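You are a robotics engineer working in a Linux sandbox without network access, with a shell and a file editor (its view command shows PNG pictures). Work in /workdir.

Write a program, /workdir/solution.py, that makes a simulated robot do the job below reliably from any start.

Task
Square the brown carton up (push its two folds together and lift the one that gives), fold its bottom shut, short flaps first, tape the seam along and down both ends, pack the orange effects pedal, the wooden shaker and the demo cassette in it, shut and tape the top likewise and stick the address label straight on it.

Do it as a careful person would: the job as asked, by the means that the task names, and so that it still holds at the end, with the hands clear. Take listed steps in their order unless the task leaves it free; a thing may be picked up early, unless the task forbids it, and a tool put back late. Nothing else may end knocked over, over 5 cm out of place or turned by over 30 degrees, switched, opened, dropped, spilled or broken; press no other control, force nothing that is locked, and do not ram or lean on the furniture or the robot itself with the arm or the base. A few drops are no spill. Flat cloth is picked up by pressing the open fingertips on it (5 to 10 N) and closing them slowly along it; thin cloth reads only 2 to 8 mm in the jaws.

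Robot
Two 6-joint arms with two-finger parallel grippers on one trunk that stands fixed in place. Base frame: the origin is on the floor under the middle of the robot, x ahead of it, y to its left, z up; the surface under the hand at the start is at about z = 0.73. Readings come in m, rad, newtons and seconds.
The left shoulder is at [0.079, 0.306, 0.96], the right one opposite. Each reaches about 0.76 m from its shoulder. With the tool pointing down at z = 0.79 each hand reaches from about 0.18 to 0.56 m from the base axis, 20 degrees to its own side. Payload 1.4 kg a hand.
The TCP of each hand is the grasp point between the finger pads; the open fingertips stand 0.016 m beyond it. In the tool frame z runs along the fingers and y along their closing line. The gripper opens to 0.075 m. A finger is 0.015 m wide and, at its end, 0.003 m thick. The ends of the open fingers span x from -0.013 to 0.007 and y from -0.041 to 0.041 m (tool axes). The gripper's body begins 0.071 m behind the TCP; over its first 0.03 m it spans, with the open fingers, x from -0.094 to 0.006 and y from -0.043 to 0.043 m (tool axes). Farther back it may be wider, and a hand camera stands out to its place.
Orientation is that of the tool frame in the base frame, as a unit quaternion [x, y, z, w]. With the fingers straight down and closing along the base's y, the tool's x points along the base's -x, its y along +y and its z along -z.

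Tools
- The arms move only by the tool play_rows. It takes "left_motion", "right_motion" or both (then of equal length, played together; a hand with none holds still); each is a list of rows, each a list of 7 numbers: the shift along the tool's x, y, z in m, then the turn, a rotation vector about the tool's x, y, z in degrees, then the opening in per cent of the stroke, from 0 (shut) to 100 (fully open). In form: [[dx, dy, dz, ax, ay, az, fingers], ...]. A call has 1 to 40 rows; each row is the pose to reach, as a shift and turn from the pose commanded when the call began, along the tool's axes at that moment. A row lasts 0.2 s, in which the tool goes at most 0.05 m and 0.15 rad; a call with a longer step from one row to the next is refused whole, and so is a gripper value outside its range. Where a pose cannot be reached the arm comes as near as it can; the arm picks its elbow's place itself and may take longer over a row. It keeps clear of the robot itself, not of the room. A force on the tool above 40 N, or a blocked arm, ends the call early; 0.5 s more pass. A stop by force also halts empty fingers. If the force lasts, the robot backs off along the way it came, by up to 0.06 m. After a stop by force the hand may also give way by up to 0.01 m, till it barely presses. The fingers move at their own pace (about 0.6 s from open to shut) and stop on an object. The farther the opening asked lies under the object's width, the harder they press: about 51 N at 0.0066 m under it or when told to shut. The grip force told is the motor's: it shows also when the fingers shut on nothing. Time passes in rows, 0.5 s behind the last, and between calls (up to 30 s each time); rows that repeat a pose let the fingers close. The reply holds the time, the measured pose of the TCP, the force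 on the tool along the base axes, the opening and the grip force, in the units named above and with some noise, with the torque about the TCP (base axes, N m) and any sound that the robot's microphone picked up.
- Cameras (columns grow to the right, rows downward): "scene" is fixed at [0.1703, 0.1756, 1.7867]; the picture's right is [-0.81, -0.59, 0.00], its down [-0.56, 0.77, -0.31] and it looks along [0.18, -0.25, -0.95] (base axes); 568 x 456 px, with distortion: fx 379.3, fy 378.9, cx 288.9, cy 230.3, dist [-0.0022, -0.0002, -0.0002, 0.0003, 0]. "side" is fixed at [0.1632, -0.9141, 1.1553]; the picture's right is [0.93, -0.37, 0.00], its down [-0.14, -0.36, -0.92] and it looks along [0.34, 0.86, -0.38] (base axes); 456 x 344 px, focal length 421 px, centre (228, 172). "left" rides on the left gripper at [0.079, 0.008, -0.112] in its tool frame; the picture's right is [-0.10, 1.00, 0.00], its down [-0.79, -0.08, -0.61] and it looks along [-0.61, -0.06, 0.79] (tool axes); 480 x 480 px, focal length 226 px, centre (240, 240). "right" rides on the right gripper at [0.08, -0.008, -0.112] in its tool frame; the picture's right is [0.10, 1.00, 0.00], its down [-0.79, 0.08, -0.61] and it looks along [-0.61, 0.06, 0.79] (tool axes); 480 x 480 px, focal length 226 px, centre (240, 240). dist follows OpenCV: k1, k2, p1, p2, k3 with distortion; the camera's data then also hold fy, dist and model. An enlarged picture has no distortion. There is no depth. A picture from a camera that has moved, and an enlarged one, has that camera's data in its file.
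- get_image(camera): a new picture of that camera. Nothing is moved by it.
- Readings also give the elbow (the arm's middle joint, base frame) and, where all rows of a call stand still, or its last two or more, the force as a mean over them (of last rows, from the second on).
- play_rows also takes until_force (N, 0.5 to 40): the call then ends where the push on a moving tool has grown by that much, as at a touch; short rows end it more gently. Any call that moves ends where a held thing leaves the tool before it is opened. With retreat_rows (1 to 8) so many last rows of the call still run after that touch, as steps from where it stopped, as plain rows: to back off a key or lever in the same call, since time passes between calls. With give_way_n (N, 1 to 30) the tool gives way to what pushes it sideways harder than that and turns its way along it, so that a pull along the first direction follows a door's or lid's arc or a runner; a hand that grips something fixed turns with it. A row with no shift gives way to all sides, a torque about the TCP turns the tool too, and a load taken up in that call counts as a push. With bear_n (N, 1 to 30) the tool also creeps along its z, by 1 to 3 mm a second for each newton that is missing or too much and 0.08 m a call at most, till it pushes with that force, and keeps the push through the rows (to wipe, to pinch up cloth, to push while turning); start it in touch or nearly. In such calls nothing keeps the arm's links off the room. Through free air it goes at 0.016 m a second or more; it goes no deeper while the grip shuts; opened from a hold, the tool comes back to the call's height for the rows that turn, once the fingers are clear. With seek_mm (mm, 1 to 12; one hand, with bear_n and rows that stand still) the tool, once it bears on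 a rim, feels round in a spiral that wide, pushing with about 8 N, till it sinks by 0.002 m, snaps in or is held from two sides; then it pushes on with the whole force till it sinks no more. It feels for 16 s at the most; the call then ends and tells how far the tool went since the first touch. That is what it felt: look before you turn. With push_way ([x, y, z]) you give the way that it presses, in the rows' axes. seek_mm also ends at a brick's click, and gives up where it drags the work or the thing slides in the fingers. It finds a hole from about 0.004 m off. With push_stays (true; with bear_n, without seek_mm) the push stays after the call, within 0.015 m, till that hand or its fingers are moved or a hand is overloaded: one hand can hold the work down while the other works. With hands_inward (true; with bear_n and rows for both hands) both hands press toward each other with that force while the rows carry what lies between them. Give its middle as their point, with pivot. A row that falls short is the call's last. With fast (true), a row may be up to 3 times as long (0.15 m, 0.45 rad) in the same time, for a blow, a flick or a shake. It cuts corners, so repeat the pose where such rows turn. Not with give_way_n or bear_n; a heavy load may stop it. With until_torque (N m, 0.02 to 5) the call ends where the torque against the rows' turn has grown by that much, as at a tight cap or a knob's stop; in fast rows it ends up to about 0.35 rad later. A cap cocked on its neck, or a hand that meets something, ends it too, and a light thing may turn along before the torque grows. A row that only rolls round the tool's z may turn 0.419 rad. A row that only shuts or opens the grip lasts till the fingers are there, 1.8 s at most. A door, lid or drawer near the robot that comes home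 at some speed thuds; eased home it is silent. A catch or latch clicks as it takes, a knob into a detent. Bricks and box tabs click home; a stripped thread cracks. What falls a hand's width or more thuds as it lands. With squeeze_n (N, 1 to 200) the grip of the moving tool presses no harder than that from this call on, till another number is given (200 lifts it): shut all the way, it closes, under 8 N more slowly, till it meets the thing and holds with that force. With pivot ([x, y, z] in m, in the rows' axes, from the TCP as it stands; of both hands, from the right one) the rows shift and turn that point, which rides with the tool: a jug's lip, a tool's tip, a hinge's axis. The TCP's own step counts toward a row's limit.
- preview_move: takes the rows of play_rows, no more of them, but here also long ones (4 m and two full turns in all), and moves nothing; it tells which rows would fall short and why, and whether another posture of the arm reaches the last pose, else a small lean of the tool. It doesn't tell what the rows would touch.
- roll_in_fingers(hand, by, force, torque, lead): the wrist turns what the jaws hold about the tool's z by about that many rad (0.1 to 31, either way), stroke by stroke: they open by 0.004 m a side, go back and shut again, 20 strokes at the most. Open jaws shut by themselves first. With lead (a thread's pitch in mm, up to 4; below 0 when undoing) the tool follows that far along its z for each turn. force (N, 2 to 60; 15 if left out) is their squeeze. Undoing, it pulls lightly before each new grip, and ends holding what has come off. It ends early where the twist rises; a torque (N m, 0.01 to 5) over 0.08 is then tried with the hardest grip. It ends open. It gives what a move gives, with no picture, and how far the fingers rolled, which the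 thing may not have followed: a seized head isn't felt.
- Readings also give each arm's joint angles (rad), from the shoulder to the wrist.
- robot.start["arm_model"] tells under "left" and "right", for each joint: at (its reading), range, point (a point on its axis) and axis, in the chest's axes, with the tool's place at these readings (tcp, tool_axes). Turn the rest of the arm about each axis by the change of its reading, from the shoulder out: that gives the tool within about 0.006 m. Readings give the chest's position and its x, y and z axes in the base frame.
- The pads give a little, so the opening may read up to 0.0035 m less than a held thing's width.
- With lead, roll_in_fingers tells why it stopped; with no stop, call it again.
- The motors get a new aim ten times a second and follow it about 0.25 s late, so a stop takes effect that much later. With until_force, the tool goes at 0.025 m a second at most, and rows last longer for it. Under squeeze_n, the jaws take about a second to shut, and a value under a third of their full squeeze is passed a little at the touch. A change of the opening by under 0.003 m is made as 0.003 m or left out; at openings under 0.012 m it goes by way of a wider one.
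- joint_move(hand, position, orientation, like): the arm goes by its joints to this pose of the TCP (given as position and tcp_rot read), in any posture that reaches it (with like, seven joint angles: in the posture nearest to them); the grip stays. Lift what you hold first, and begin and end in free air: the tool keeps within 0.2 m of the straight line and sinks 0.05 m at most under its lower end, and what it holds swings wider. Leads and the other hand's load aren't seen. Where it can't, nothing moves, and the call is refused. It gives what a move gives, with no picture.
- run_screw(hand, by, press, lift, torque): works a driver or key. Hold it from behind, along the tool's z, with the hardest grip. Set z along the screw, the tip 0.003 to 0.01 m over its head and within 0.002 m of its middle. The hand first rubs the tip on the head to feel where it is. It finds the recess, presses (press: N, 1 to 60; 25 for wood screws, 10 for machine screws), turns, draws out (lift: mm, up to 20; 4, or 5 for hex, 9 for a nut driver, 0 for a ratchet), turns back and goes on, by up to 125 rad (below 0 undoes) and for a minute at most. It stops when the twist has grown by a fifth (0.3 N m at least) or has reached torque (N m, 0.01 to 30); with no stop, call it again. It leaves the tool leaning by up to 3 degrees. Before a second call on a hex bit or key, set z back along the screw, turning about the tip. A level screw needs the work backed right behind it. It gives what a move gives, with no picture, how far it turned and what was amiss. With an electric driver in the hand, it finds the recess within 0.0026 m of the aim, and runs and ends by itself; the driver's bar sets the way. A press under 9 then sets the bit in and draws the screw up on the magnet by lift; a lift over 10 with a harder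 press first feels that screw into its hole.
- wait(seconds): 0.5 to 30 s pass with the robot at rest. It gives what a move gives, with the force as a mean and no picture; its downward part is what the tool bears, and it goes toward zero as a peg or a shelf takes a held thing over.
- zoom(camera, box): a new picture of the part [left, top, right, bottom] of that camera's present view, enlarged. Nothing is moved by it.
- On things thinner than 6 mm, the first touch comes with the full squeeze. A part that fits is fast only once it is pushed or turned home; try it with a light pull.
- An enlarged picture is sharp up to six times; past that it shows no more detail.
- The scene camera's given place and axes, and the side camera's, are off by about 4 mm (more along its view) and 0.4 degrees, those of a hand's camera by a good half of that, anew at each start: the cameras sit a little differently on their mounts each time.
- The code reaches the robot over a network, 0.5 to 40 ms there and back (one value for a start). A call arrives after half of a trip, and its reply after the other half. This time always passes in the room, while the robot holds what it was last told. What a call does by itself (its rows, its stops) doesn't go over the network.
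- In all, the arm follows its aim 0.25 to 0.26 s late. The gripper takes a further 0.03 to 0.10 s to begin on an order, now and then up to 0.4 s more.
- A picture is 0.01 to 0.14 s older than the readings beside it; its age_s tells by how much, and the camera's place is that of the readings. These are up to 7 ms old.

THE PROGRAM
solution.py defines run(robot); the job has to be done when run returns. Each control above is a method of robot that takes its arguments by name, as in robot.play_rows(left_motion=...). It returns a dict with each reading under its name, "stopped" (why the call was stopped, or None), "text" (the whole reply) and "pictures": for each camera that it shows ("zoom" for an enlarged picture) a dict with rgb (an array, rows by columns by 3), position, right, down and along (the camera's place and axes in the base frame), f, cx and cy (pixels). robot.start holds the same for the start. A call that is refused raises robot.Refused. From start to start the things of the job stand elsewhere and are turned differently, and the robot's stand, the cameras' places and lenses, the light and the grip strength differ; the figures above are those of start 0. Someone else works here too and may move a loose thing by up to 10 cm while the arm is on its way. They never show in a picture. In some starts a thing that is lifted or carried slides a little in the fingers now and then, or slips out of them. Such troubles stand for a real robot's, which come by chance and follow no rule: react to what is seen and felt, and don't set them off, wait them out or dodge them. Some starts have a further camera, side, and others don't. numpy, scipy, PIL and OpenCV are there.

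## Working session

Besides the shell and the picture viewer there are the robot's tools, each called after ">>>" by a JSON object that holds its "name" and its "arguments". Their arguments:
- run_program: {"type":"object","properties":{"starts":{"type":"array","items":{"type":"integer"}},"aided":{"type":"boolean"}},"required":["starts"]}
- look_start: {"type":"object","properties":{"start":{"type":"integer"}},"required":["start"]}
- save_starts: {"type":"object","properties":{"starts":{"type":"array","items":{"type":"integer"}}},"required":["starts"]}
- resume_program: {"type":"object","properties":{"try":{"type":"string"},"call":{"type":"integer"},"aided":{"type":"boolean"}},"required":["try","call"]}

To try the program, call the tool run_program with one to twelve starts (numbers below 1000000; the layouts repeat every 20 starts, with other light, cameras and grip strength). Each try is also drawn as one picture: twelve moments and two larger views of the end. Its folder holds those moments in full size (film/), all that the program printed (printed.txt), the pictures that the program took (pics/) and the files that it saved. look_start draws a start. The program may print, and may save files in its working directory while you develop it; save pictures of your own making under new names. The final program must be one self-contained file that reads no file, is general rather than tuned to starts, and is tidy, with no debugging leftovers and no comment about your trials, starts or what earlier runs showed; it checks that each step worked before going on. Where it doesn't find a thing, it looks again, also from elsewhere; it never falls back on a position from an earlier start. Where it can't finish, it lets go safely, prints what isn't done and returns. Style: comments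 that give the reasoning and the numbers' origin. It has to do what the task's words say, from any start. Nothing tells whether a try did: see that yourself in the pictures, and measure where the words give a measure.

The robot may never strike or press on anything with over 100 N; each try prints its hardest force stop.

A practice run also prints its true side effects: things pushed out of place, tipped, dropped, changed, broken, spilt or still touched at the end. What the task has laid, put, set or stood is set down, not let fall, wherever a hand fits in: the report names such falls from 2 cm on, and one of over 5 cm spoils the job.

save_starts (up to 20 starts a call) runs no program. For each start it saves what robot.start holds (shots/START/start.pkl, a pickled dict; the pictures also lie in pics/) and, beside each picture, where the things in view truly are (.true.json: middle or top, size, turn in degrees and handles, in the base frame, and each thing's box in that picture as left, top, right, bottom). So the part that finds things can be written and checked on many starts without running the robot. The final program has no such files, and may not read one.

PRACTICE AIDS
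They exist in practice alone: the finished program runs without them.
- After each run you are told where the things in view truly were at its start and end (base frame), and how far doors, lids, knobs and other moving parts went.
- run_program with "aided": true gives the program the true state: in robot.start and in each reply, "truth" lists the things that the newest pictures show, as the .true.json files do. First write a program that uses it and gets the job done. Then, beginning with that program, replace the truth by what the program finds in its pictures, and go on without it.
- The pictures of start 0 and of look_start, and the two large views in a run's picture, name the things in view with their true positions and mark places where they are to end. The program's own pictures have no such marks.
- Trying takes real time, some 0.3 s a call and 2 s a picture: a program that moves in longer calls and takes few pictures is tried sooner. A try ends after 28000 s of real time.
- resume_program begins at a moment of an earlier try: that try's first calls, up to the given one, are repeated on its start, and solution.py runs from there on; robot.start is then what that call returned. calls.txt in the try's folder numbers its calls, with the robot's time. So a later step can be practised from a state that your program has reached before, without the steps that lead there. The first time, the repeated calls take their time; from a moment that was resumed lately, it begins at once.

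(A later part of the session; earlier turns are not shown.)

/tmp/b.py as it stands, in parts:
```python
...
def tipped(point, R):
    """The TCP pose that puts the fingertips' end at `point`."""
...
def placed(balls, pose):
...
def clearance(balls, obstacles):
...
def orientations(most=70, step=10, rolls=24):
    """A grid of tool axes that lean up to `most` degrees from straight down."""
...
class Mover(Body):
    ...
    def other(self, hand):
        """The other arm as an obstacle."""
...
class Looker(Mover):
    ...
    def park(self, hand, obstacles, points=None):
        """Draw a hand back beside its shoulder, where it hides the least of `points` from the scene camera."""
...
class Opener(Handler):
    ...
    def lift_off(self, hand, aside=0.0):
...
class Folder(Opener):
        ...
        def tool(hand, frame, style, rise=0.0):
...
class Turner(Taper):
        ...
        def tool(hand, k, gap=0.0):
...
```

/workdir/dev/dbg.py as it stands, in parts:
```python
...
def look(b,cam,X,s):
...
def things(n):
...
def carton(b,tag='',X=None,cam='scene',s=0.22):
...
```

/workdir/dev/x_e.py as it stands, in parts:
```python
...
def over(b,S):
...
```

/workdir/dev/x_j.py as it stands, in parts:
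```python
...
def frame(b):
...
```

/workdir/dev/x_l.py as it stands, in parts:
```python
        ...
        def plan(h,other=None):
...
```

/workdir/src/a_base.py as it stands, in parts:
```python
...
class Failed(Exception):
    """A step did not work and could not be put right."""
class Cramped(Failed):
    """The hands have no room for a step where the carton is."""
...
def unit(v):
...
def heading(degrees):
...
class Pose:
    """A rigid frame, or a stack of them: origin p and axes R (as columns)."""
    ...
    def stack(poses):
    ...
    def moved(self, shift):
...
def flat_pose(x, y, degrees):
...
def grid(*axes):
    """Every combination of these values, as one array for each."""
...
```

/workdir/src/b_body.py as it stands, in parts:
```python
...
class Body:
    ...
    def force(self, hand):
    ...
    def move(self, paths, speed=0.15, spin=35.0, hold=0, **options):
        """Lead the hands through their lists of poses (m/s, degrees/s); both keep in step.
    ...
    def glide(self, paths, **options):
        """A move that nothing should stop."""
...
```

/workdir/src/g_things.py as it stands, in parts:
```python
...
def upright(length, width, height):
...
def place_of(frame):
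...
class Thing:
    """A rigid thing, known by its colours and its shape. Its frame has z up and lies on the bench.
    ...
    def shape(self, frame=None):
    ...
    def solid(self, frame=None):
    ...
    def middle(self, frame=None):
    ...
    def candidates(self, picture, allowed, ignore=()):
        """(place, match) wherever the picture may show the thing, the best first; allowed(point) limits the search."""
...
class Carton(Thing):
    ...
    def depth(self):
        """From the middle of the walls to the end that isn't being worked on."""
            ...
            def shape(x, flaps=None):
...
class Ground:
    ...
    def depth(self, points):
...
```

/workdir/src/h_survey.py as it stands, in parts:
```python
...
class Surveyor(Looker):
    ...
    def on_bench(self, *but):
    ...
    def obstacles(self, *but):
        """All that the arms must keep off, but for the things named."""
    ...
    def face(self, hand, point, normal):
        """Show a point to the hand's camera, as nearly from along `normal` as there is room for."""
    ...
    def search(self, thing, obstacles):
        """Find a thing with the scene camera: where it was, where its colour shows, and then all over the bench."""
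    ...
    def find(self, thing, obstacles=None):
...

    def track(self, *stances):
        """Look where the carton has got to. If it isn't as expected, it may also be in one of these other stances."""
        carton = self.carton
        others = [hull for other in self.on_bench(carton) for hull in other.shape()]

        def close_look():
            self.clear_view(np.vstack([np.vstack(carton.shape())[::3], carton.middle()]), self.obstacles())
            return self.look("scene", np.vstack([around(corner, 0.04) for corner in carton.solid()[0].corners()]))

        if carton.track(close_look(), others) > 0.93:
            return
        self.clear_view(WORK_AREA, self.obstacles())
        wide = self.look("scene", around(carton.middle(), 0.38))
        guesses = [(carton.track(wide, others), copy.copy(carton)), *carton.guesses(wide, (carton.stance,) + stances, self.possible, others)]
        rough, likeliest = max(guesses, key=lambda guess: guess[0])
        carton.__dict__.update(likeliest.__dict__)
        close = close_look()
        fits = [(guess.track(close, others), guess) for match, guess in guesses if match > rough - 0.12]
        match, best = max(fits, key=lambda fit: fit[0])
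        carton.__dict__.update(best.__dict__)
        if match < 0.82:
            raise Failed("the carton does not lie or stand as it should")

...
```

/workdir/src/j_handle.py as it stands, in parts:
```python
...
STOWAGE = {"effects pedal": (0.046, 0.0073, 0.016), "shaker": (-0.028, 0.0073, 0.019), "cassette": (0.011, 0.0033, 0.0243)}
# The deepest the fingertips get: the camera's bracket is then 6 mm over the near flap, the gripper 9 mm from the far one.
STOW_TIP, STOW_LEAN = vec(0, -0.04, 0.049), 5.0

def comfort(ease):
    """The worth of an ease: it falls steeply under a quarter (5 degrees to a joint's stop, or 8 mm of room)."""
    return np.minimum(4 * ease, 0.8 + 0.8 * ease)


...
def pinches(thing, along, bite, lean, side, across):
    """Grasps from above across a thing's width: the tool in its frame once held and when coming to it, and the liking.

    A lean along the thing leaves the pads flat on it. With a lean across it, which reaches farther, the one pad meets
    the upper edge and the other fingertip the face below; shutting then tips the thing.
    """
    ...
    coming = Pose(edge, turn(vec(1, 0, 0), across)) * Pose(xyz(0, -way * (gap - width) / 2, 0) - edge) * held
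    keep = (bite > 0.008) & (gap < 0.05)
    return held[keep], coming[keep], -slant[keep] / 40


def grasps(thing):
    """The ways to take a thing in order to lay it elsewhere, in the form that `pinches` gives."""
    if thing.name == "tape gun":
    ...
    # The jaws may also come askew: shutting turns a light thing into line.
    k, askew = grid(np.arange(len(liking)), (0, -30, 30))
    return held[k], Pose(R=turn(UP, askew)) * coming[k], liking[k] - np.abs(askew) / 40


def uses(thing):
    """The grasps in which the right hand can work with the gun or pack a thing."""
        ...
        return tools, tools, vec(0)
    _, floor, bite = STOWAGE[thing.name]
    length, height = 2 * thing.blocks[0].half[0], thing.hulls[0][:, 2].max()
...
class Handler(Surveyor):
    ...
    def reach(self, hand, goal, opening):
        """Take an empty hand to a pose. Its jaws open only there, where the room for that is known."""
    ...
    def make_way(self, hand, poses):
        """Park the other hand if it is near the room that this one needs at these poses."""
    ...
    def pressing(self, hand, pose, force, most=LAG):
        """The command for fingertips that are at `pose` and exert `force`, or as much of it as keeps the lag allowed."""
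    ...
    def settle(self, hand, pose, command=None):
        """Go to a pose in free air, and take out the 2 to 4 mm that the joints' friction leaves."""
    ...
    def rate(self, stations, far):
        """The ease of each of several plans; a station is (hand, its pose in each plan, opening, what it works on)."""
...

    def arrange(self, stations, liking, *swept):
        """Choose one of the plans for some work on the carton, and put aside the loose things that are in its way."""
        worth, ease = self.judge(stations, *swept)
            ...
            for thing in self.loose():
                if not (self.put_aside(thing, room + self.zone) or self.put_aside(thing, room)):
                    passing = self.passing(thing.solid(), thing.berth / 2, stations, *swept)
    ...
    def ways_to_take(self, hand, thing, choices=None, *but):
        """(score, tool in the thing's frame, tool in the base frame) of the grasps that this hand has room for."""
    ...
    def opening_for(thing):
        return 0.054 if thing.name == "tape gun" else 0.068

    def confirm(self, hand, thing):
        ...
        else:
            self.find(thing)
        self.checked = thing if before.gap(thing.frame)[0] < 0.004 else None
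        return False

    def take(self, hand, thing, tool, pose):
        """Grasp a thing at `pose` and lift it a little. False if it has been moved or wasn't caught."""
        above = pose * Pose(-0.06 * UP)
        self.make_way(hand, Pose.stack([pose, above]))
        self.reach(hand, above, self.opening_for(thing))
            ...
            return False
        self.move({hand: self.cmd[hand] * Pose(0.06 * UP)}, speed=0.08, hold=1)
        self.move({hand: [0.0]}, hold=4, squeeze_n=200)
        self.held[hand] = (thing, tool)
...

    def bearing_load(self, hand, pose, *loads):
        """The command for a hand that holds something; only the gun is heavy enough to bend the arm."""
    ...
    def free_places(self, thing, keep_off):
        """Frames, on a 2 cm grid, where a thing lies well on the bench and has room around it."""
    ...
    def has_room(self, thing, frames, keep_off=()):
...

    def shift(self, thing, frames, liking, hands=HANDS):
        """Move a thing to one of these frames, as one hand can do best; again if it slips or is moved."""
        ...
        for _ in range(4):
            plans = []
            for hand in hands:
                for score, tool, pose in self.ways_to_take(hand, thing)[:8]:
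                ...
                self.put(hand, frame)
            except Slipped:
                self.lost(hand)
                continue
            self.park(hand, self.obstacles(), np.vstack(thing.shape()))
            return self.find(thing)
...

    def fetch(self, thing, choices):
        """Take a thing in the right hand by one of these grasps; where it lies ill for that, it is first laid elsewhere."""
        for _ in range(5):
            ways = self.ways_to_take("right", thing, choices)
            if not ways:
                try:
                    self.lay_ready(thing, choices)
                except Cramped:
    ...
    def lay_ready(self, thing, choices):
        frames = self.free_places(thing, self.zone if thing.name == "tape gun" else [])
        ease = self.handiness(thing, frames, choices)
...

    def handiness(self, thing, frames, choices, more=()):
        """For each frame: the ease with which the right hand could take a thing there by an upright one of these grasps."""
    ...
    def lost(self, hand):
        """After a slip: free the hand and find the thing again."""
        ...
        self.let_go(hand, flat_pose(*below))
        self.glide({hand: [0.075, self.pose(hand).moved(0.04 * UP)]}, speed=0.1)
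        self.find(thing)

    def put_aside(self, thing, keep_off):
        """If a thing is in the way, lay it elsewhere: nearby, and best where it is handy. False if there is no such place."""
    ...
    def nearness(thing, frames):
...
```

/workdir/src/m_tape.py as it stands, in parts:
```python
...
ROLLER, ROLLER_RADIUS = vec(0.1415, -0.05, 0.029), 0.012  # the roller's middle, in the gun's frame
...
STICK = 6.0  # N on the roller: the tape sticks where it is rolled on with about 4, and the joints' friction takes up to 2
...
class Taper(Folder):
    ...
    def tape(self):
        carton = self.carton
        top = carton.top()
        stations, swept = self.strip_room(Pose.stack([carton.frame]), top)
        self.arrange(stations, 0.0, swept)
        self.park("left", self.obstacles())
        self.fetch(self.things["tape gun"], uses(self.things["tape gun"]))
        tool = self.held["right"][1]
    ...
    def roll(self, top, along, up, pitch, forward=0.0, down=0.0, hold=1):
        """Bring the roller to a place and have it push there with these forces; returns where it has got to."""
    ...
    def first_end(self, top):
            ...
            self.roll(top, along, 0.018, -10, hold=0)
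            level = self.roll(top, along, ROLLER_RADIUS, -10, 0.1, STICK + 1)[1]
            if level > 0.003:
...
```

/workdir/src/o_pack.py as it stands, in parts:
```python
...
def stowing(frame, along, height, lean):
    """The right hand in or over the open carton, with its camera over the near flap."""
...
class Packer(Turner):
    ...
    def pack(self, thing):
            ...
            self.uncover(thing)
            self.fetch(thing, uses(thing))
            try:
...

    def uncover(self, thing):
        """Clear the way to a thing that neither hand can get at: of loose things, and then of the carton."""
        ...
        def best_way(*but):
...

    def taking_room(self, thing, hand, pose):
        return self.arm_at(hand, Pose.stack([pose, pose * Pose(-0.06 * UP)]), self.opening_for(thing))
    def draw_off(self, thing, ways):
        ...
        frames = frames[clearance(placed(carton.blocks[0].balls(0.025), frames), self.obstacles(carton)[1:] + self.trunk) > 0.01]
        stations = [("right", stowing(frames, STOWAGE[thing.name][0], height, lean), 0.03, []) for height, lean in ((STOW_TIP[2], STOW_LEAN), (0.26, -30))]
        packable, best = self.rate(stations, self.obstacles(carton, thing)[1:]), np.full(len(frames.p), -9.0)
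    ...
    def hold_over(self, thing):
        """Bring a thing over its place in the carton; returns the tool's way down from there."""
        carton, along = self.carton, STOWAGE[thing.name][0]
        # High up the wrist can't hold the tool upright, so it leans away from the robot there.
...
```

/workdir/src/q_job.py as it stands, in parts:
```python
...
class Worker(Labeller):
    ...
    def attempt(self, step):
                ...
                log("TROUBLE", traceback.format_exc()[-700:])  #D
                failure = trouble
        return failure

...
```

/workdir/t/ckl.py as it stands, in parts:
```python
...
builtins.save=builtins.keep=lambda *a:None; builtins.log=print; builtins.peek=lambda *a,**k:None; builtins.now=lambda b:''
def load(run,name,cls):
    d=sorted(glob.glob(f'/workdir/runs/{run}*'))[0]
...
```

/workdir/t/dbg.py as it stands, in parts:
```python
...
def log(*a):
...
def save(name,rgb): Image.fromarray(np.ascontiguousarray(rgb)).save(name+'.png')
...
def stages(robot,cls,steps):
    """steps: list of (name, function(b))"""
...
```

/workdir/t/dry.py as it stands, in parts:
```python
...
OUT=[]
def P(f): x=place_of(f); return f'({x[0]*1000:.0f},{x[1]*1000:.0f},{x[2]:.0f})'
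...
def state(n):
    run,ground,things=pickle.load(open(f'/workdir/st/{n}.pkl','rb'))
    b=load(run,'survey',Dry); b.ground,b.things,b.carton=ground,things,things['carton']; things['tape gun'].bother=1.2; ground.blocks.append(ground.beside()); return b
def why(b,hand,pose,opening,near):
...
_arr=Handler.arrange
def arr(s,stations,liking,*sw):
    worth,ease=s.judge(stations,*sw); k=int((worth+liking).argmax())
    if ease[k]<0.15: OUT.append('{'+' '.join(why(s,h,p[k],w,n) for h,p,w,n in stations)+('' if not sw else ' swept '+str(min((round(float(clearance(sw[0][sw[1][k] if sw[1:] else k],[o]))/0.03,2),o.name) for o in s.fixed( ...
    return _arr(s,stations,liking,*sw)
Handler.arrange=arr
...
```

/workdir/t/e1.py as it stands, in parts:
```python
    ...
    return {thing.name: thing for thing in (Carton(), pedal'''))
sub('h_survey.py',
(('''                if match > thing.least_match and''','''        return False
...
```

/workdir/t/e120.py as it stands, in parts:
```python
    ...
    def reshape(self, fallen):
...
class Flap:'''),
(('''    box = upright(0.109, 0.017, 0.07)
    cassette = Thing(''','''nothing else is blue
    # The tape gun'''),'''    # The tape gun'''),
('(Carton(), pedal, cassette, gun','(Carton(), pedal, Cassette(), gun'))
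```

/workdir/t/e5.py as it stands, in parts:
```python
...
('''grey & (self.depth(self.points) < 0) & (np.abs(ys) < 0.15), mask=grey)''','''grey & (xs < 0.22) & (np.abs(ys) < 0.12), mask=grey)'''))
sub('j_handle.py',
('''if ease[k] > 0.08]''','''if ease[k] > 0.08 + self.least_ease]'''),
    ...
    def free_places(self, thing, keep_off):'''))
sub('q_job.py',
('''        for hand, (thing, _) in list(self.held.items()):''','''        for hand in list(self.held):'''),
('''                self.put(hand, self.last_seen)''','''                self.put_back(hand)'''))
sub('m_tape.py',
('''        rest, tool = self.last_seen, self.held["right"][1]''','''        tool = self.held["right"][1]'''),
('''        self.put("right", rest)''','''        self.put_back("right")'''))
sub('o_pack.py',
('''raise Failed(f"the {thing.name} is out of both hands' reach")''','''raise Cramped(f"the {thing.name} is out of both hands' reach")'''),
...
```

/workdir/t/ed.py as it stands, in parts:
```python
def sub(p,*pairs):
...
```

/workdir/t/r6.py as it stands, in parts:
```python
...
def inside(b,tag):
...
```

```bash
cd /workdir/t; python3 - <<'EOF'
s=open('e120.py').read()
s=s.replace("""(('''    box = upright(0.109, 0.017, 0.07)
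    cassette = Thing(''','''nothing else is blue
    # The tape gun'''),'''    # The tape gun'''),""","""(('''    box = upright(0.109, 0.017, 0.07)
    cassette = Thing(''','''    # The tape gun lies'''),''),""")
open('e120.py','w').write(s)
EOF
cat >> e120.py <<'EOF'

sub('h_survey.py',
('''    def track(self, *stances):''','''    def find_again(self, thing):
        """Find a thing that may have fallen over. From one side the cassette's stances can look alike; from above they don't."""
        if thing.name == "cassette":
            if not self.search(thing, self.obstacles()):
                thing.reshape(not thing.fallen)
                self.find(thing)
            hand = HANDS[int(thing.frame.p[1] < -0.05)]
            self.face(hand, thing.middle(), UP)
            picture, others = self.look(hand), [hull for other in self.on_bench(thing) for hull in other.shape()]
            matches = []
            for fallen in (False, True):
                thing.reshape(fallen)
                matches.append(max([match for _, match in thing.candidates(picture, self.possible, others)], default=0))
            log("stances", np.round(matches, 2))  #D
            thing.reshape(matches[1] > matches[0] + 0.05)
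        self.find(thing)

    def track(self, *stances):'''))

sub('j_handle.py',
('''# The deepest the fingertips get''','''FALLEN_STOWAGE = (0.004, 0.044, 0.013)  # a cassette that has fallen on its face is laid on the other two
# The deepest the fingertips get'''),
('''def comfort(ease):''','''def stowage(thing):
    return FALLEN_STOWAGE if thing.fallen else STOWAGE[thing.name]


def comfort(ease):'''),
("(gap < 0.05)","(gap < max(0.05, width + 0.001))"),
("k, askew = grid(np.arange(len(liking)), (0, -30, 30))","k, askew = grid(np.arange(len(liking)), [0] if thing.fallen else (0, -30, 30))"),
("_, floor, bite = STOWAGE[thing.name]","_, floor, bite = stowage(thing)"),
('''        return 0.054 if thing.name == "tape gun" else 0.068''','''        return 0.054 if thing.name == "tape gun" else 0.075 if thing.fallen else 0.068'''),
('''        else:
            self.find(thing)
        self.checked''','''        elif match < 0.6:
            self.find_again(thing)
        else:
            self.find(thing)
        self.checked'''),
('''        self.move({hand: self.cmd[hand] * Pose(0.06 * UP)}, speed=0.08, hold=1)
        self.move({hand: [0.0]}, hold=4''','''        if thing.fallen:
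            self.straddle(hand, pose)
        else:
            self.move({hand: self.cmd[hand] * Pose(0.06 * UP)}, speed=0.08, hold=1)
        self.move({hand: [0.0]}, hold=4'''),
('''    def bearing_load(self''','''    def straddle(self, hand, pose):
        """Come down over the fallen cassette. That leaves each finger only 2.5 mm, so one may well land on it."""
        above = self.cmd[hand]
        for aside in (0, 0.004, -0.004, 0.008, -0.008):
            self.move({hand: [above * Pose((0, aside, depth)) for depth in (0.035, 0.066)]}, speed=0.05, hold=2)
            log("straddle", aside, np.round(1000 * (self.pose(hand).p - pose.p)), self.force(hand))  #D
            if self.pose(hand).p[2] - pose.p[2] < 0.006:
                return
            self.move({hand: above * Pose((0, aside, 0.035))}, speed=0.08)
        raise Failed("the fingers do not get round the cassette")

    def bearing_load(self'''),
('''        self.glide({hand: [0.075, self.pose(hand).moved(0.04 * UP)]}, speed=0.1)
        self.find(thing)''','''        self.glide({hand: [0.075, self.pose(hand).moved(0.04 * UP)]}, speed=0.1)
        self.find_again(thing)'''),
('''    def arrange(self, stations, liking, *swept):
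        """Choose one of the plans for some work on the carton, and put aside the loose things that are in its way."""''',
'''    def arrange(self, stations, liking, *swept, tool=None):
        """Choose one of the plans for some work, and put aside the loose things that are in its way, but for its tool."""'''),
('''                if not (self.put_aside(thing, room + self.zone) or self.put_aside(thing, room)):''',
 '''                if not (thing is tool or self.put_aside(thing, room + self.zone) or self.put_aside(thing, room)):'''),
(('''        frames = self.free_places(thing, self.zone if thing.name''','''    def handiness'''),
'''        """Lay a thing where the right hand can take it by one of these grasps. The gun will go back there after its use."""
        frames = self.free_places(thing, [])
        ease = self.handiness(thing, frames, choices)
        frames, ease = frames[ease > 0.15], ease[ease > 0.15]
        if not len(ease):
            raise Cramped(f"there is no place for the {thing.name}")
        clear = (thing.name == "tape gun") & (ease > 0.3) & self.has_room(thing, frames, self.zone)
        self.shift(thing, frames, comfort(ease) + self.nearness(thing, frames) + 2 * clear)

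'''))

sub('m_tape.py',
('''        self.arrange(stations, 0.0, swept)
        self.park("left", self.obstacles())
        self.fetch(self.things["tape gun"], uses(self.things["tape gun"]))''','''        self.arrange(stations, 0.0, swept, tool=gun)
        self.park("left", self.obstacles())
        self.fetch(gun, uses(gun))'''),
('''        carton = self.carton
        top = carton.top()
        stations, swept = self.strip_room''','''        carton, gun = self.carton, self.things["tape gun"]
        top = carton.top()
        stations, swept = self.strip_room'''),
('''            level = self.roll(top, along, ROLLER_RADIUS, -10, 0.1, STICK + 1)[1]''','''            # Urged ahead a little: tape that is rolled on backward holds the roller fast.
            level = self.roll(top, along, ROLLER_RADIUS, -10, 0.5, STICK + 1)[1]'''))

sub('o_pack.py',
('''            except Slipped:
                self.lost("right")
        raise''','''            except Slipped:
                if self.fell_in(thing):
                    return
        raise'''),
('''    def uncover(self, thing):''','''    def fell_in(self, thing):
        """After a slip: a thing that was over the open carton, and is nowhere on the bench, lies inside."""
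        x, y, _ = self.carton.frame.inv()((self.pose("right") * self.held["right"][1].inv()).p)
        try:
            self.lost("right")
        except Failed:
            if abs(x) > LONG + 0.03 or abs(y) > SHORT + 0.03:
                raise
            thing.frame = None
        return thing.frame is None

    def uncover(self, thing):'''),
('''            self.find(thing)
        past_carton''','''            self.find(thing)
        # Only these two can bear a finger on top: the pedal has its switch there, and a standing cassette would fall.
        for _ in range(3 * (thing.name == "shaker" or thing.fallen)):
            if best_way(self.carton, *others)[0] > 0 or not self.draw_near(thing):
                break
        if best_way()[0] > 0:
            return
        past_carton'''),
('''    def taking_room(self''','''    def draw_near(self, thing):
        """Press on a thing with the fingertips and slide it toward where it can be taken. False if that can't be done."""
        far, way = grid((0.04, 0.07, 0.1), np.arange(0, 360, 30))
        shifts = far[:, None] * heading(way)
        free = np.all([self.has_room(thing, thing.frame.moved(share * shifts)) for share in (0.3, 0.65, 1)], 0)
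        shifts = shifts[free & (self.ground.depth(thing.frame.p + shifts) > 0.04)]
        if not len(shifts):
            return False
        frames = thing.frame.moved(shifts)
        worth = np.minimum(self.handiness(thing, frames, grasps(thing)), 0.6) - 3 * np.linalg.norm(frames.p - vec(0.38, -0.1, BENCH), axis=1)
        poses, plans = tipped(thing.frame(0, 0, 2 * thing.blocks[0].half[2]), orientations(60, 12, 12)), []
        for hand, k in itertools.product(HANDS, np.argsort(-worth)[:4]):
            stations = [(hand, poses.moved(shift), 0.0, []) for shift in (0.04 * UP, shifts[k])] + [(hand, poses, 0.0, thing.solid())]
            ease = self.rate(stations, self.obstacles(thing)[1:])
            merit = np.where(ease > 0.05 + self.least_ease, comfort(ease) - poses.R[:, 2, 2] + worth[k], -9)
            plans.append((merit.max(), hand, poses[int(merit.argmax())], shifts[k]))
        merit, hand, pose, shift = max(plans, key=lambda plan: plan[0])
        log("draw near", thing.name, hand, round(merit, 2), place_of(thing.frame), np.round(shift, 3), np.round(pose.R[:, 2], 2))  #D
        if merit == -9:
            return False
        self.make_way(hand, Pose.stack([pose, pose.moved(shift)]))
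        self.reach(hand, pose.moved(0.04 * UP), 0.0)
        self.settle(hand, pose.moved(0.012 * UP))
        push = 4.0 * (0.35 * unit(shift) - UP)  # N; the pads hold with more than their load, the bench with 0.3 of it
        self.move({hand: [pose, self.pressing(hand, pose, -4.0 * UP)] + [self.pressing(hand, pose.moved(share * shift), push) for share in (0, 0.5, 1)]},
                  speed=0.04, hold=2)
        self.lift_off(hand)
        thing.frame = thing.frame.moved(shift)
        self.park(hand, self.obstacles(), np.vstack(thing.shape()))
        self.find(thing)
        return True

    def taking_room(self'''),
("stowing(frames, STOWAGE[thing.name][0], height","stowing(frames, stowage(thing)[0], height"),
("self.carton, STOWAGE[thing.name][0]","self.carton, stowage(thing)[0]"))

sub('q_job.py',
('''                failure = trouble
''','''                print(f"Trouble: {trouble}.")
                failure = trouble
'''))
EOF
python3 e120.py && cd ../src && grep -n "cassette" *.py | grep -v "#\|\"\"\"" | cut -c1-160; grep -n "def stages" -A45 ../t/r6.py ../t/dbg.py | head -70
```

```text
g_things.py:106:        super().__init__("cassette", ("blue", "yellow"), [], [])
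h_survey.py:111:        if thing.name == "cassette":
j_handle.py:3:LOOSE = ("effects pedal", "shaker", "cassette", "tape gun")
j_handle.py:8:STOWAGE = {"effects pedal": (0.046, 0.0073, 0.016), "shaker": (-0.028, 0.0073, 0.019), "cassette": (0.011, 0.0033, 0.0243)}
j_handle.py:69:    side, across = grid((-1, 1), np.arange(-30, 31, 10) if thing.name == "cassette" else [0])
j_handle.py:270:        raise Failed("the fingers do not get round the cassette")
../t/dbg.py:64:def stages(robot,cls,steps):
../t/dbg.py-65-    """steps: list of (name, function(b))"""
../t/dbg.py-66-    done=None
../t/dbg.py-67-    if robot.start['t']>0:
../t/dbg.py-68-        num=lambda k: np.array([float(x) for x in k.split('_')])
../t/dbg.py-69-        far=lambda f: np.abs((num(os.path.basename(f)[:-4])-num(key(robot.start)))*(1,300,300)).sum()
../t/dbg.py-70-        f=min(glob.glob('/workdir/ck/*.pkl'),key=far); log('resume',f,key(robot.start))
../t/dbg.py-71-        d,start,done,OFF[0]=pickle.load(open(f,'rb'))
../t/dbg.py-72-        b=cls(types.SimpleNamespace(start=start)); d.pop("trunk"); d.pop("loose",0); b.__dict__.update(d); b.robot=robot
../t/dbg.py-73-        if not all(hasattr(z,"name") and z.name!="work" for z in b.zone): b.zone=[]
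../t/dbg.py-74-        b.state.update({k:v for k,v in robot.start.items() if k!='pictures'})
../t/dbg.py-75-    else:
../t/dbg.py-76-        start=dict(robot.start); b=cls(robot); b.allcams=start['pictures']
../t/dbg.py-77-    names=[n for n,_ in steps]
../t/dbg.py-78-    for name,s in steps[names.index(done)+1 if done else 0:]:
../t/dbg.py-79-        t0=time.time()
../t/dbg.py-80-        try: s(b)
../t/dbg.py-81-        except Exception:
../t/dbg.py-82-            log(traceback.format_exc()[-600:]); peek(b,'failed') if b.things['carton'].frame is not None else 0; return
../t/dbg.py-83-        b.wait(0.5); n=OFF[0]+robot._n-1
../t/dbg.py-84-        pickle.dump(({k:v for k,v in b.__dict__.items() if k not in('robot','last')},start,name,n),open(f'/workdir/ck/{key(b.state)}.pkl','wb'))
../t/dbg.py-85-        os.symlink(f'/workdir/ck/{key(b.state)}.pkl',f'ck_{name}.pkl') if 0 else open('marks.txt','a').write(f'{name} {n} {key(b.state)}\n')
../t/dbg.py-86-        log(f'MARK {name} call {n} t={b.state["t"]:.0f} real {time.time()-t0:.0f} MB {__import__("resource").getrusage(0).ru_maxrss>>10}')
../t/dbg.py-87-builtins.save=save; builtins.keep=keep
```

```bash
cd /workdir/t; cat > e121.py <<'EOF'
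from ed import sub
sub('j_handle.py',
('''    def fetch(self, thing, choices):
        """Take a thing in the right hand by one of these grasps; where it lies ill for that, it is first laid elsewhere."""
        for _ in range(5):
            ways = self.ways_to_take("right", thing, choices)
            if not ways:
                try:
                    self.lay_ready(thing, choices)''','''    def fetch(self, thing):
        """Take a thing in the right hand, as its use asks; where it lies ill for that, it is first laid elsewhere."""
        for _ in range(5):
            ways = self.ways_to_take("right", thing, uses(thing))
            if not ways:
                try:
                    self.lay_ready(thing, uses(thing))'''),
('''            plans = []
            for hand in hands:''','''            if thing.fallen and len(liking):
                free = self.has_room(thing, frames)  # it may have fallen only now, and then needs more
                frames, liking = frames[free], liking[free]
            plans = []
            for hand in HANDS:'''),
("def shift(self, thing, frames, liking, hands=HANDS):","def shift(self, thing, frames, liking):"))
sub('m_tape.py',("self.fetch(gun, uses(gun))","self.fetch(gun)"))
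sub('o_pack.py',("self.fetch(thing, uses(thing))","self.fetch(thing)"))
EOF
python3 e121.py; grep -n "self.shift(\|self.fetch(" ../src/*.py | cut -c1-170
python3 - <<'EOF'
fix='''
def recast(things):
    from g_things import Cassette
    c=things['cassette']
    if type(c) is not Cassette: c.__class__=Cassette; c.reshape(False)
'''
s=open('dbg.py').read()
if 'recast' not in s:
    s=s.replace("def stages(robot,cls,steps):",fix+"def stages(robot,cls,steps):").replace("b.__dict__.update(d); b.robot=robot","b.__dict__.update(d); b.robot=robot; recast(b.things)")
    open('dbg.py','w').write(s)
s=open('ckl.py').read()
if 'recast' not in s:
    s=s.replace("def load(run",fix+"def load(run").replace("b.__dict__.update(d)\n","b.__dict__.update(d); recast(b.things)\n")
    open('ckl.py','w').write(s)
s=open('dry.py').read()
if 'recast' not in s:
    s=s.replace("things['tape gun'].bother=1.2;","things['tape gun'].bother=1.2; recast(things);")
    open('dry.py','w').write(s)
EOF
cat > p42.py <<'EOF'
from p31 import *
import time
b=load('114_start56','pedal',Dry); b.nz=0; b.noise=np.random.default_rng(0); t=b.things['shaker']; t.frame=flat_pose(0.2,0.025,90.47)
t0=time.time(); b.pack(t); print('56',time.time()-t0,OUT); OUT.clear()
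b=load('114_start78','shaker',Dry); b.nz=0; b.noise=np.random.default_rng(0); t=b.things['cassette']; t.reshape(True); t.frame=flat_pose(0.665,0.015,84)
b.straddle=lambda h,p: b.move({h:p})
t0=time.time(); b.pack(t); print('78',time.time()-t0,OUT); OUT.clear()
b=load('114_start79','close1',Dry); b.nz=0; b.noise=np.random.default_rng(0)
t0=time.time(); b.tape(); print('79',time.time()-t0,OUT); OUT.clear()
EOF
python3 p42.py 2>&1 | grep -v "roll\|lower" | cut -c1-200
```

```text
../src/j_handle.py:382:        self.shift(thing, frames, comfort(ease) + self.nearness(thing, frames) + 2 * clear)
../src/j_handle.py:410:                self.shift(thing, frames, self.nearness(thing, frames) + handy + 10 * apart)
../src/m_tape.py:152:        self.fetch(gun)
../src/o_pack.py:15:            self.fetch(thing)
../src/q_job.py:44:            self.shift(gun, frames, -10 * np.linalg.norm(frames.p - gun.home.p, axis=1) - np.abs(bearing((gun.home.inv() * frames).R[..., 0])) / 50)
     draw near shaker left 2.33 [ 0.2    0.025 90.47 ] [ 0.061 -0.035  0.   ] [-0.41  0.   -0.91]
     resync left 0.02 0.24
      taken shaker right 0.022 [ 0.22 -0.   -0.98]
     stow shaker -5 0.224 0.83 [0.29 0.37 0.44 0.51 0.57 0.66 0.73]
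     release [-28. -40.  49.] [0. 0. 5.] 0.022
56 2.161212205886841 []
     draw near cassette left 0.34 [ 0.665  0.015 84.   ] [-0.1  0.  -0. ] [ 0.68 -0.31 -0.67]
     uncover 2.49 1.69 1.0
     arrange 41 0.99 1.59 [1.0, 1.0, 1.0, 0.99]
     drag [  0.4582  -0.122  -47.2045] [  0.38  -0.19 -60.  ] 5
     shift cassette right 4.58 [ 0.565  0.015 84.   ] [  0.5   -0.04 -45.  ]
      taken cassette right 0.022 [ 0.71  0.   -0.71]
      taken cassette right 0.022 [ 0.08 -0.   -1.  ]
     stow cassette -5 0.202 1.17 [0.41 0.46 0.51 0.55 0.6  0.68 0.75]
     release [  4. -40.  49.] [0. 0. 5.] 0.022
78 3.9940943717956543 ['uncover2.49/1.69/1.0', 'drag->(380,-190,-60)', 'ssette:r4.58->(500,-40,-45)']
Traceback (most recent call last):
  File "/workdir/t/p42.py", line 9, in <module>
    t0=time.time(); b.tape(); print('79',time.time()-t0,OUT); OUT.clear()
                    ~~~~~~^^
  File "/workdir/t/dry.py", line 46, in tape
    def tape(s): super().tape(); s.jog(8,3)
                 ~~~~~~~~~~~~^^
  File "/workdir/src/m_tape.py", line 150, in tape
    self.arrange(stations, 0.0, swept, tool=gun)
    ~~~~~~~~~~~~^^^^^^^^^^^^^^^^^^^^^^^^^^^^^^^^
TypeError: arr() got an unexpected keyword argument 'tool'
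```

```bash
cd /workdir/t; sed -i 's/^def arr(s,stations,liking,\*sw):/def arr(s,stations,liking,*sw,**kw):/; s/return _arr(s,stations,liking,\*sw)/return _arr(s,stations,liking,*sw,**kw)/' dry.py; python3 p42.py 2>&1 | grep -v "roll\|lower" | cut -c1-200 | tail -12
```

```text
78 3.8678860664367676 ['uncover2.49/1.69/1.0', 'drag->(380,-190,-60)', 'ssette:r4.58->(500,-40,-45)']
     arrange 0 0.58 1.26 [1.0, 1.0, 1.0, 0.58, 1.0, 1.0, 1.0]
     shift tape gun right 4.49 [ 0.4498 -0.4656  2.9655] [ 0.34 -0.4  30.  ]
      taken tape gun right 0.022 [ 0.26 -0.   -0.97]
     resync right 0.023 0.08
      taken tape gun right 0.022 [ 0.26 -0.   -0.97]
     resync right 0.019 0.08
     holder 0.89 [ 0.64  0.   -0.77]
     flaps hold it up 20.0 [90. 74. 49. 49.]
     anchor [0.57] [  0.06 -45.    65.     0.  ]
     resync right 0.021 0.05
79 2.071399688720703 ['pe gun:r4.49->(340,-400,30)']
```

>>> {"name": "resume_program", "arguments": {"try": "114_start78", "call": 420, "aided": true}}

```text
start 78: the program ran to its end; ended at 893 s after 101 calls; force stops 0; side effects: none; picture: runs/115_start78/film.png
truly, at the start (base frame, m): brown carton middle [0.451, -0.067, 0.732], turned -86.0 degrees; orange effects pedal middle [0.393, 0.119, 0.749], turned -84.0 degrees; brown carton inside top [0.407, -0.07, 0.808], turned -86.0 degrees; wooden shaker middle [0.456, 0.195, 0.748], turned 97.0 degrees; demo cassette middle [0.617, 0.0, 0.765], turned -92.0 degrees; address label middle [0.57, 0.192, 0.805], turned -88.0 degrees; woofer middle [0.365, 0.515, 0.759], turned -90.0 degrees; woofer ring middle [0.365, 0.395, 0.735], turned -90.0 degrees; brass thumb nut middle [0.345, 0.613, 0.737], turned -90.0 degrees; brass thumb nut middle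 [0.4, 0.613, 0.737], turned -90.0 degrees; brown carton left bottom flap middle [0.365, -0.043, 0.738], turned to 0.0 degrees (shut 90.0, open 0.0); brown carton front bottom flap middle [0.363, -0.073, 0.732], turned to 0.0 degrees (shut 90.0, open 0.0); brown carton back bottom flap middle [0.373, -0.223, 0.741], turned to 0.0 degrees (shut 90.0, open 0.0); brown carton right bottom flap middle [0.379, -0.252, 0.734], turned to -0.0 degrees (shut 90.0, open 0.0); brown carton left wall middle [0.449, -0.037, 0.738], turned to 2.0 degrees (shut 90.0, open 0.0); plywood frame middle [0.54, 0.535, 0.742], turned 0.0 degrees
truly, at the end (base frame, m): brown carton middle [0.511, -0.066, 0.782], turned -46.0 degrees; orange effects pedal middle [0.475, -0.163, 0.757], turned -46.0 degrees; brown carton inside top [0.456, -0.119, 0.738], turned -46.0 degrees; wooden shaker middle [0.43, -0.109, 0.754], turned 133.0 degrees; demo cassette middle [0.699, 0.141, 0.753], turned 65.0 degrees; address label middle [0.57, 0.192, 0.805], turned -88.0 degrees; brown carton back top flap middle [0.402, -0.173, 0.871], turned to 0.6 degrees (shut 90.0, open 0.0); brown carton right top flap middle [0.53, -0.196, 0.867], turned to 1.4 degrees (shut 90.0, open 0.0); brown carton front top flap middle [0.511, -0.066, 0.871], turned to 1.2 degrees (shut 90.0, open 0.0); brown carton left top flap middle [0.385, -0.045, 0.867], turned to 5.9 degrees (shut 90.0, open 0.0); brown carton back wall middle [0.402, -0.173, 0.782], turned to 90.8 degrees (shut 90.0, open 0.0); brown carton right wall middle [0.53, -0.197, 0.782], turned to 89.2 degrees (shut 90.0, open 0.0); brown carton left wall middle [0.382, -0.043, 0.782], turned to 89.2 degrees (shut 90.0, open 0.0); brown carton back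 bottom flap middle [0.429, -0.147, 0.732], turned to 90.1 degrees (shut 90.0, open 0.0); brown carton right bottom flap middle [0.504, -0.169, 0.735], turned to 89.8 degrees (shut 90.0, open 0.0); brown carton front bottom flap middle [0.484, -0.092, 0.732], turned to 90.1 degrees (shut 90.0, open 0.0)
truly, parts that move: brown carton left bottom flap turns from 90 (shut) to 0 (open) degrees: 0 at the start, 0 to 169.6 on the way, 89.8 at the end; brown carton front bottom flap turns from 90 (shut) to 0 (open) degrees: 0 at the start, -0.5 to 90.4 on the way, 90.1 at the end; brown carton back bottom flap turns from 90 (shut) to 0 (open) degrees: 0 at the start, -5.2 to 90.3 on the way, 90.1 at the end; brown carton right bottom flap turns from 90 (shut) to 0 (open) degrees: -0 at the start, -0 to 137.1 on the way, 89.8 at the end; brown carton left wall turns from 90 (shut) to 0 (open) degrees: 2 at the start, 2 to 135 on the way, 89.2 at the end; brown carton back wall turns from 90 (shut) to 0 (open) degrees: 178 at the start, 45 to 178 on the way, 90.8 at the end; brown carton right wall turns from 90 (shut) to 0 (open) degrees: 2 at the start, 2 to 135 on the way, 89.2 at the end; brown carton left top flap turns from 90 (shut) to 0 (open) degrees: 0 at the start, 0 to 15.5 on the way, 5.9 at the end
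Trouble: the cassette is out of both hands' reach.
Trouble: the cassette is out of both hands' reach.
Trouble: the cassette is out of both hands' reach.
Trouble: the cassette is out of both hands' reach.
```

>>> {"name": "resume_program", "arguments": {"try": "114_start56", "call": 425, "aided": true}}

```text
start 56: the program ran to its end; ended at 1402 s after 321 calls; force stops 0; side effects: none; picture: runs/116_start56/film.png
truly, at the start (base frame, m): brown carton middle [0.292, -0.272, 0.732], turned -58.0 degrees; orange effects pedal middle [0.363, 0.024, 0.749], turned 142.0 degrees; brown carton inside top [0.254, -0.296, 0.808], turned -58.0 degrees; wooden shaker middle [0.2, 0.025, 0.748], turned 0.0 degrees; demo cassette middle [0.511, -0.192, 0.765], turned -98.0 degrees; address label middle [0.468, -0.037, 0.805], turned -97.0 degrees; woofer middle [0.265, 0.315, 0.759], turned -90.0 degrees; brown carton left bottom flap middle [0.204, -0.291, 0.738], turned to 0.0 degrees (shut 90.0, open 0.0); brown carton left wall middle [0.276, -0.247, 0.738], turned to 2.0 degrees (shut 90.0, open 0.0); brass thumb nut middle [0.3, 0.413, 0.737], turned -90.0 degrees; brown carton front bottom flap middle [0.216, -0.319, 0.732], turned to 0.0 degrees (shut 90.0, open 0.0); brass thumb nut middle [0.245, 0.413, 0.737], turned -90.0 degrees; plywood frame middle [0.44, 0.335, 0.742], turned 0.0 degrees; brown carton left top flap middle [0.349, -0.202, 0.738], turned to 0.0 degrees (shut 90.0, open 0.0); brown carton front top flap middle [0.368, -0.226, 0.732], turned to 0.0 degrees (shut 90.0, open 0.0); brown carton back wall middle [0.371, -0.4, 0.741], turned to 178.0 degrees (shut 90.0, open 0.0)
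truly, at the end (base frame, m): brown carton middle [0.459, -0.234, 0.782], turned -70.0 degrees; orange effects pedal middle [0.393, -0.305, 0.757], turned 112.0 degrees; brown carton inside top [0.387, -0.26, 0.738], turned -70.0 degrees; demo cassette middle [0.385, -0.273, 0.768], turned -157.0 degrees; address label middle [0.361, -0.272, 0.835], turned -159.0 degrees; plywood frame middle [0.44, 0.335, 0.742], turned 0.0 degrees; woofer middle [0.265, 0.315, 0.759], turned -90.0 degrees; brass thumb nut middle [0.3, 0.413, 0.737], turned -90.0 degrees; grey baffle middle [0.44, 0.188, 0.741], turned 0.0 degrees; brown carton right top flap middle [0.41, -0.328, 0.829], turned to 89.9 degrees (shut 90.0, open 0.0); woofer ring middle [0.265, 0.195, 0.735], turned -90.0 degrees; red tape gun middle [0.372, -0.575, 0.759], turned 9.0 degrees; brown carton back top flap middle [0.353, -0.28, 0.833], turned to 90.0 degrees (shut 90.0, open 0.0); brass thumb nut middle [0.245, 0.413, 0.737], turned -90.0 degrees; brown carton right wall middle [0.425, -0.364, 0.782], turned to 87.4 degrees (shut 90.0, open 0.0); brown carton back wall middle [0.317, -0.293, 0.782], turned to 92.6 degrees (shut 90.0, open 0.0)
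truly, parts that move: brown carton left bottom flap turns from 90 (shut) to 0 (open) degrees: 0 at the start, 0 to 169.6 on the way, 89.7 at the end; brown carton left wall turns from 90 (shut) to 0 (open) degrees: 2 at the start, 2 to 135 on the way, 87.4 at the end; brown carton front bottom flap turns from 90 (shut) to 0 (open) degrees: 0 at the start, 0 to 90.4 on the way, 90 at the end; brown carton left top flap turns from 90 (shut) to 0 (open) degrees: 0 at the start, -1.2 to 168.6 on the way, 99 at the end; brown carton front top flap turns from 90 (shut) to 0 (open) degrees: 0 at the start, -0.8 to 90.4 on the way, 90.2 at the end; brown carton back wall turns from 90 (shut) to 0 (open) degrees: 178 at the start, 45 to 178 on the way, 92.6 at the end; brown carton back bottom flap turns from 90 (shut) to 0 (open) degrees: 0 at the start, -5 to 90.3 on the way, 90 at the end; brown carton right bottom flap turns from 90 (shut) to 0 (open) degrees: -0 at the start, -0 to 138.7 on the way, 89.7 at the end
```

```bash
cd /workdir; grep -v "File\|raise\|~~\|self\.\|^$\|step()" runs/115_start78/log.txt | head -30 | cut -c1-200; echo; grep -v "File\|raise\|~~\|self\.\|^$\|step()" runs/116_start56/log.txt | grep "draw\|MARK\|confirm\|shift\|taken\|TROU" | cut -c1-200; python3 - <<'E'
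from PIL import Image
im=Image.open('/workdir/runs/115_start78/film.png'); im.crop((0,600,1280,1000)).save('/workdir/v/a.png')
E
```

```text
resume /workdir/ck/747.90_1.7037_1.2601.pkl 747.90_1.7036_1.2600
shift cassette left 2.92 [ 0.6194 -0.0051 88.8638] [ 0.32  0.04 30.  ]
confirm cassette 0.87 [ 1.   2.6 -1.3]
[427 t=760] taken cassette left 0.0166 [-0.26 -0.48 -0.84]
confirm cassette 0.52 [-0.2  1.3  0.7]
[446 t=789] taken cassette right 0.0162 [-0.09  0.   -1.  ]
stow cassette -15 0.243 0.9 [0.32 0.34 0.35 0.36 0.35 0.42 0.48]
[447 t=794]   !! stopped in row 19 (right hand): the held thing left the tool; the commanded pose is now the measured one
[448 t=795]   !! ["right hand out of reach, approached as far as the arm can: row 3 (row 3: the arm can't take that pose from this posture; short by 0.01 m and 0.0 rad)"]
stances [0.61 0.87]
TROUBLE Traceback (most recent call last):
a_base.Cramped: the cassette is out of both hands' reach
[466 t=817] track 0.97 [  0.459  -0.122 -47.203] 89 [0. 0. 0. 0.] | true th=89 ltf=6 [0.511, -0.065, 0.782] -46 90 err [ 5. -6.  1.] -1.2
places [  0.48  -0.12 -46.  ] [1.32 1.05]
arrange 77 1.0 1.6 [1.0, 1.0, 1.0, 1.0]
drag [  0.4585  -0.1222 -47.2028] [  0.46  -0.12 -46.  ] 5
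[475 t=834] track 0.97 [  0.458  -0.122 -47.049] 89 [0. 0. 0. 0.] | true th=89 bbf=90 ltf=6 [0.511, -0.065, 0.782] -46 90 err [ 4. -6.  1.] -1.0
places [  0.458  -0.122 -47.049] [1.22 1.22]
places [  0.48  -0.12 -46.  ] [1.32 1.05]
TROUBLE Traceback (most recent call last):
a_base.Cramped: the cassette is out of both hands' reach
[484 t=843] track 0.97 [  0.458  -0.123 -47.076] 89 [0. 0. 0. 0.] | true th=89 ltf=6 [0.511, -0.065, 0.782] -46 90 err [ 4. -6.  1.] -1.1
places [  0.48  -0.12 -46.  ] [1.32 1.05]
arrange 77 1.0 1.6 [1.0, 1.0, 1.0, 1.0]
drag [  0.4582  -0.1225 -47.0759] [  0.46  -0.12 -46.  ] 5
[494 t=860] track 0.97 [  0.458  -0.123 -47.109] 89 [0. 0. 0. 0.] | true th=89 bbf=90 ltf=6 [0.511, -0.065, 0.782] -46 90 err [ 4. -7.  1.] -1.1
places [  0.458  -0.123 -47.109] [1.21 1.21]
places [  0.48  -0.12 -46.  ] [1.32 1.05]
TROUBLE Traceback (most recent call last):
a_base.Cramped: the cassette is out of both hands' reach

draw near shaker left 2.39 [ 0.2019  0.0265 90.5903] [ 0.061 -0.035  0.   ] [-0.41  0.   -0.91]
confirm shaker 0.98 [-0.4  4.  -0. ]
[450 t=912] taken shaker right 0.0353 [ 0.22 -0.   -0.98]
confirm carton 0.89 [ 3.5 -2.  -1.2]
MARK shaker call 462 t=930 real 49 MB 153
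confirm cassette 0.69 [ 1.   3.7 -0.3]
[471 t=943] taken cassette right 0.0164 [ 0.09 -0.   -1.  ]
confirm carton 0.87 [ 5.1 -2.1 -0.6]
MARK cassette call 487 t=967 real 27 MB 153
MARK close2 call 598 t=1144 real 139 MB 162
confirm tape gun 0.98 [-1.1  1.1  0.1]
[607 t=1156] taken tape gun right 0.0218 [ 0.26 -0.   -0.97]
MARK seal2 call 674 t=1286 real 148 MB 162
confirm label 0.99 [ 1.6 -0.4 -0.6]
MARK label call 723 t=1368 real 70 MB 162
shift tape gun right 3.45 [ 0.3015 -0.5945 43.4448] [ 0.3736 -0.5791  9.6174]
confirm tape gun 0.89 [-1.5 -1.4  2.3]
[734 t=1385] taken tape gun right 0.0218 [ 0.  0. -1.]
MARK tidy call 746 t=1402 real 23 MB 162
```

View /workdir/v/a.png

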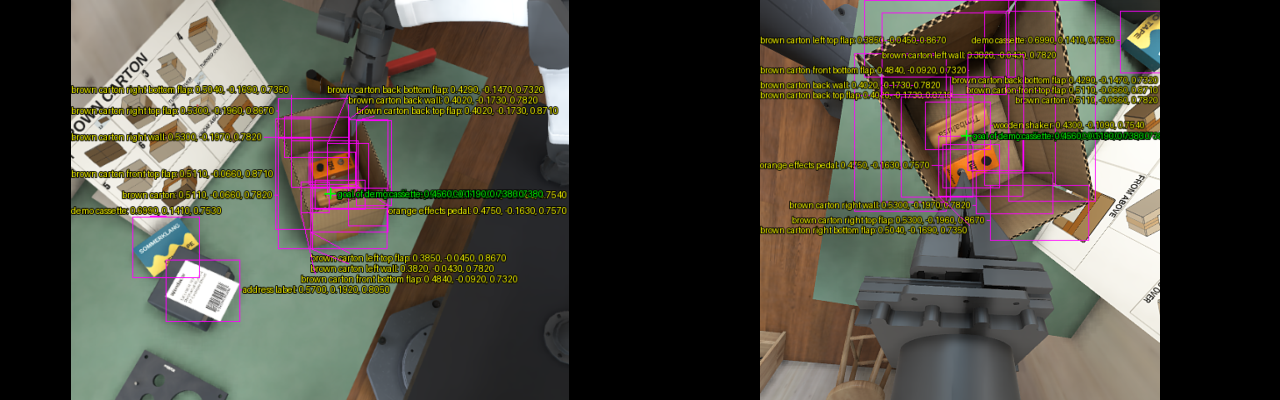

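```bash
cd /workdir/t; cat > p43.py <<'EOF'
from p31 import *
b=load('114_start78','shaker',Dry); b.nz=0; b.noise=np.random.default_rng(0); t=b.things['cassette']
pl=b.play
def play(rows,o):
    if 'right' in b.held and len(rows)>12:
        for i,r in enumerate(rows):
            p=r['right'][0]; f=p*b.held['right'][1].inv()
            print(i+1,np.round(1000*f(0,0,0.035)),np.round(p.R[:,2],2),round(1000*float(clearance(placed(b.load['right'],p),b.carton.solid()))), round(1000*float(clearance(placed(b.load['right'],p),b.ground.blocks))))
    pl(rows,o)
b.play=play
b.pack(t); print(P(b.carton.frame))
EOF
python3 p43.py 2>&1 | grep -v "lower" | cut -c1-120 | head -50
```

```text
     shift cassette left 2.92 [ 0.6194 -0.0051 88.8638] [ 0.32  0.04 30.  ]
      taken cassette left 0.022 [-0.26 -0.48 -0.84]
      taken cassette right 0.022 [-0.09  0.   -1.  ]
     stow cassette -15 0.243 0.9 [0.32 0.34 0.35 0.36 0.35 0.42 0.48]
1 [324.  63. 811.] [-0.   -0.01 -1.  ] 100 100
2 [327.  87. 829.] [ 0.07  0.03 -1.  ] 100 100
3 [327. 110. 848.] [ 0.13  0.08 -0.99] 100 100
4 [325. 132. 869.] [ 0.19  0.13 -0.97] 100 100
5 [321. 154. 892.] [ 0.25  0.18 -0.95] 100 100
6 [331. 166. 917.] [ 0.31  0.22 -0.92] 100 100
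7 [358. 161. 934.] [ 0.38  0.23 -0.9 ] 100 100
8 [384. 154. 952.] [ 0.44  0.23 -0.87] 100 100
9 [403. 147. 966.] [ 0.48  0.23 -0.84] 100 100
10 [422. 139. 981.] [ 0.53  0.23 -0.82] 98 100
11 [440. 130. 996.] [ 0.57  0.22 -0.79] 91 100
12 [ 458.  119. 1011.] [ 0.61  0.21 -0.76] 91 100
13 [ 475.  108. 1026.] [ 0.65  0.19 -0.73] 96 100
14 [ 491.   96. 1042.] [ 0.69  0.18 -0.7 ] 100 100
15 [ 506.   82. 1057.] [ 0.72  0.15 -0.67] 100 100
16 [ 521.   68. 1073.] [ 0.76  0.13 -0.64] 100 100
17 [ 534.   53. 1089.] [ 0.79  0.1  -0.61] 100 100
18 [ 544.   26. 1085.] [ 0.77  0.08 -0.64] 100 100
19 [ 543.    3. 1066.] [ 0.7   0.08 -0.71] 100 100
20 [ 539.  -19. 1048.] [ 0.63  0.08 -0.77] 85 100
21 [ 532.  -42. 1031.] [ 0.56  0.09 -0.82] 65 100
22 [ 522.  -63. 1015.] [ 0.48  0.1  -0.87] 50 100
23 [ 507.  -86. 1000.] [ 0.38  0.12 -0.92] 36 100
24 [ 490. -108.  987.] [ 0.28  0.15 -0.95] 25 100
25 [ 471. -125.  975.] [ 0.19  0.18 -0.97] 15 100
     release [ 11. -40.  49.] [0. 0. 5.] 0.022
(458,-122,-47)
```

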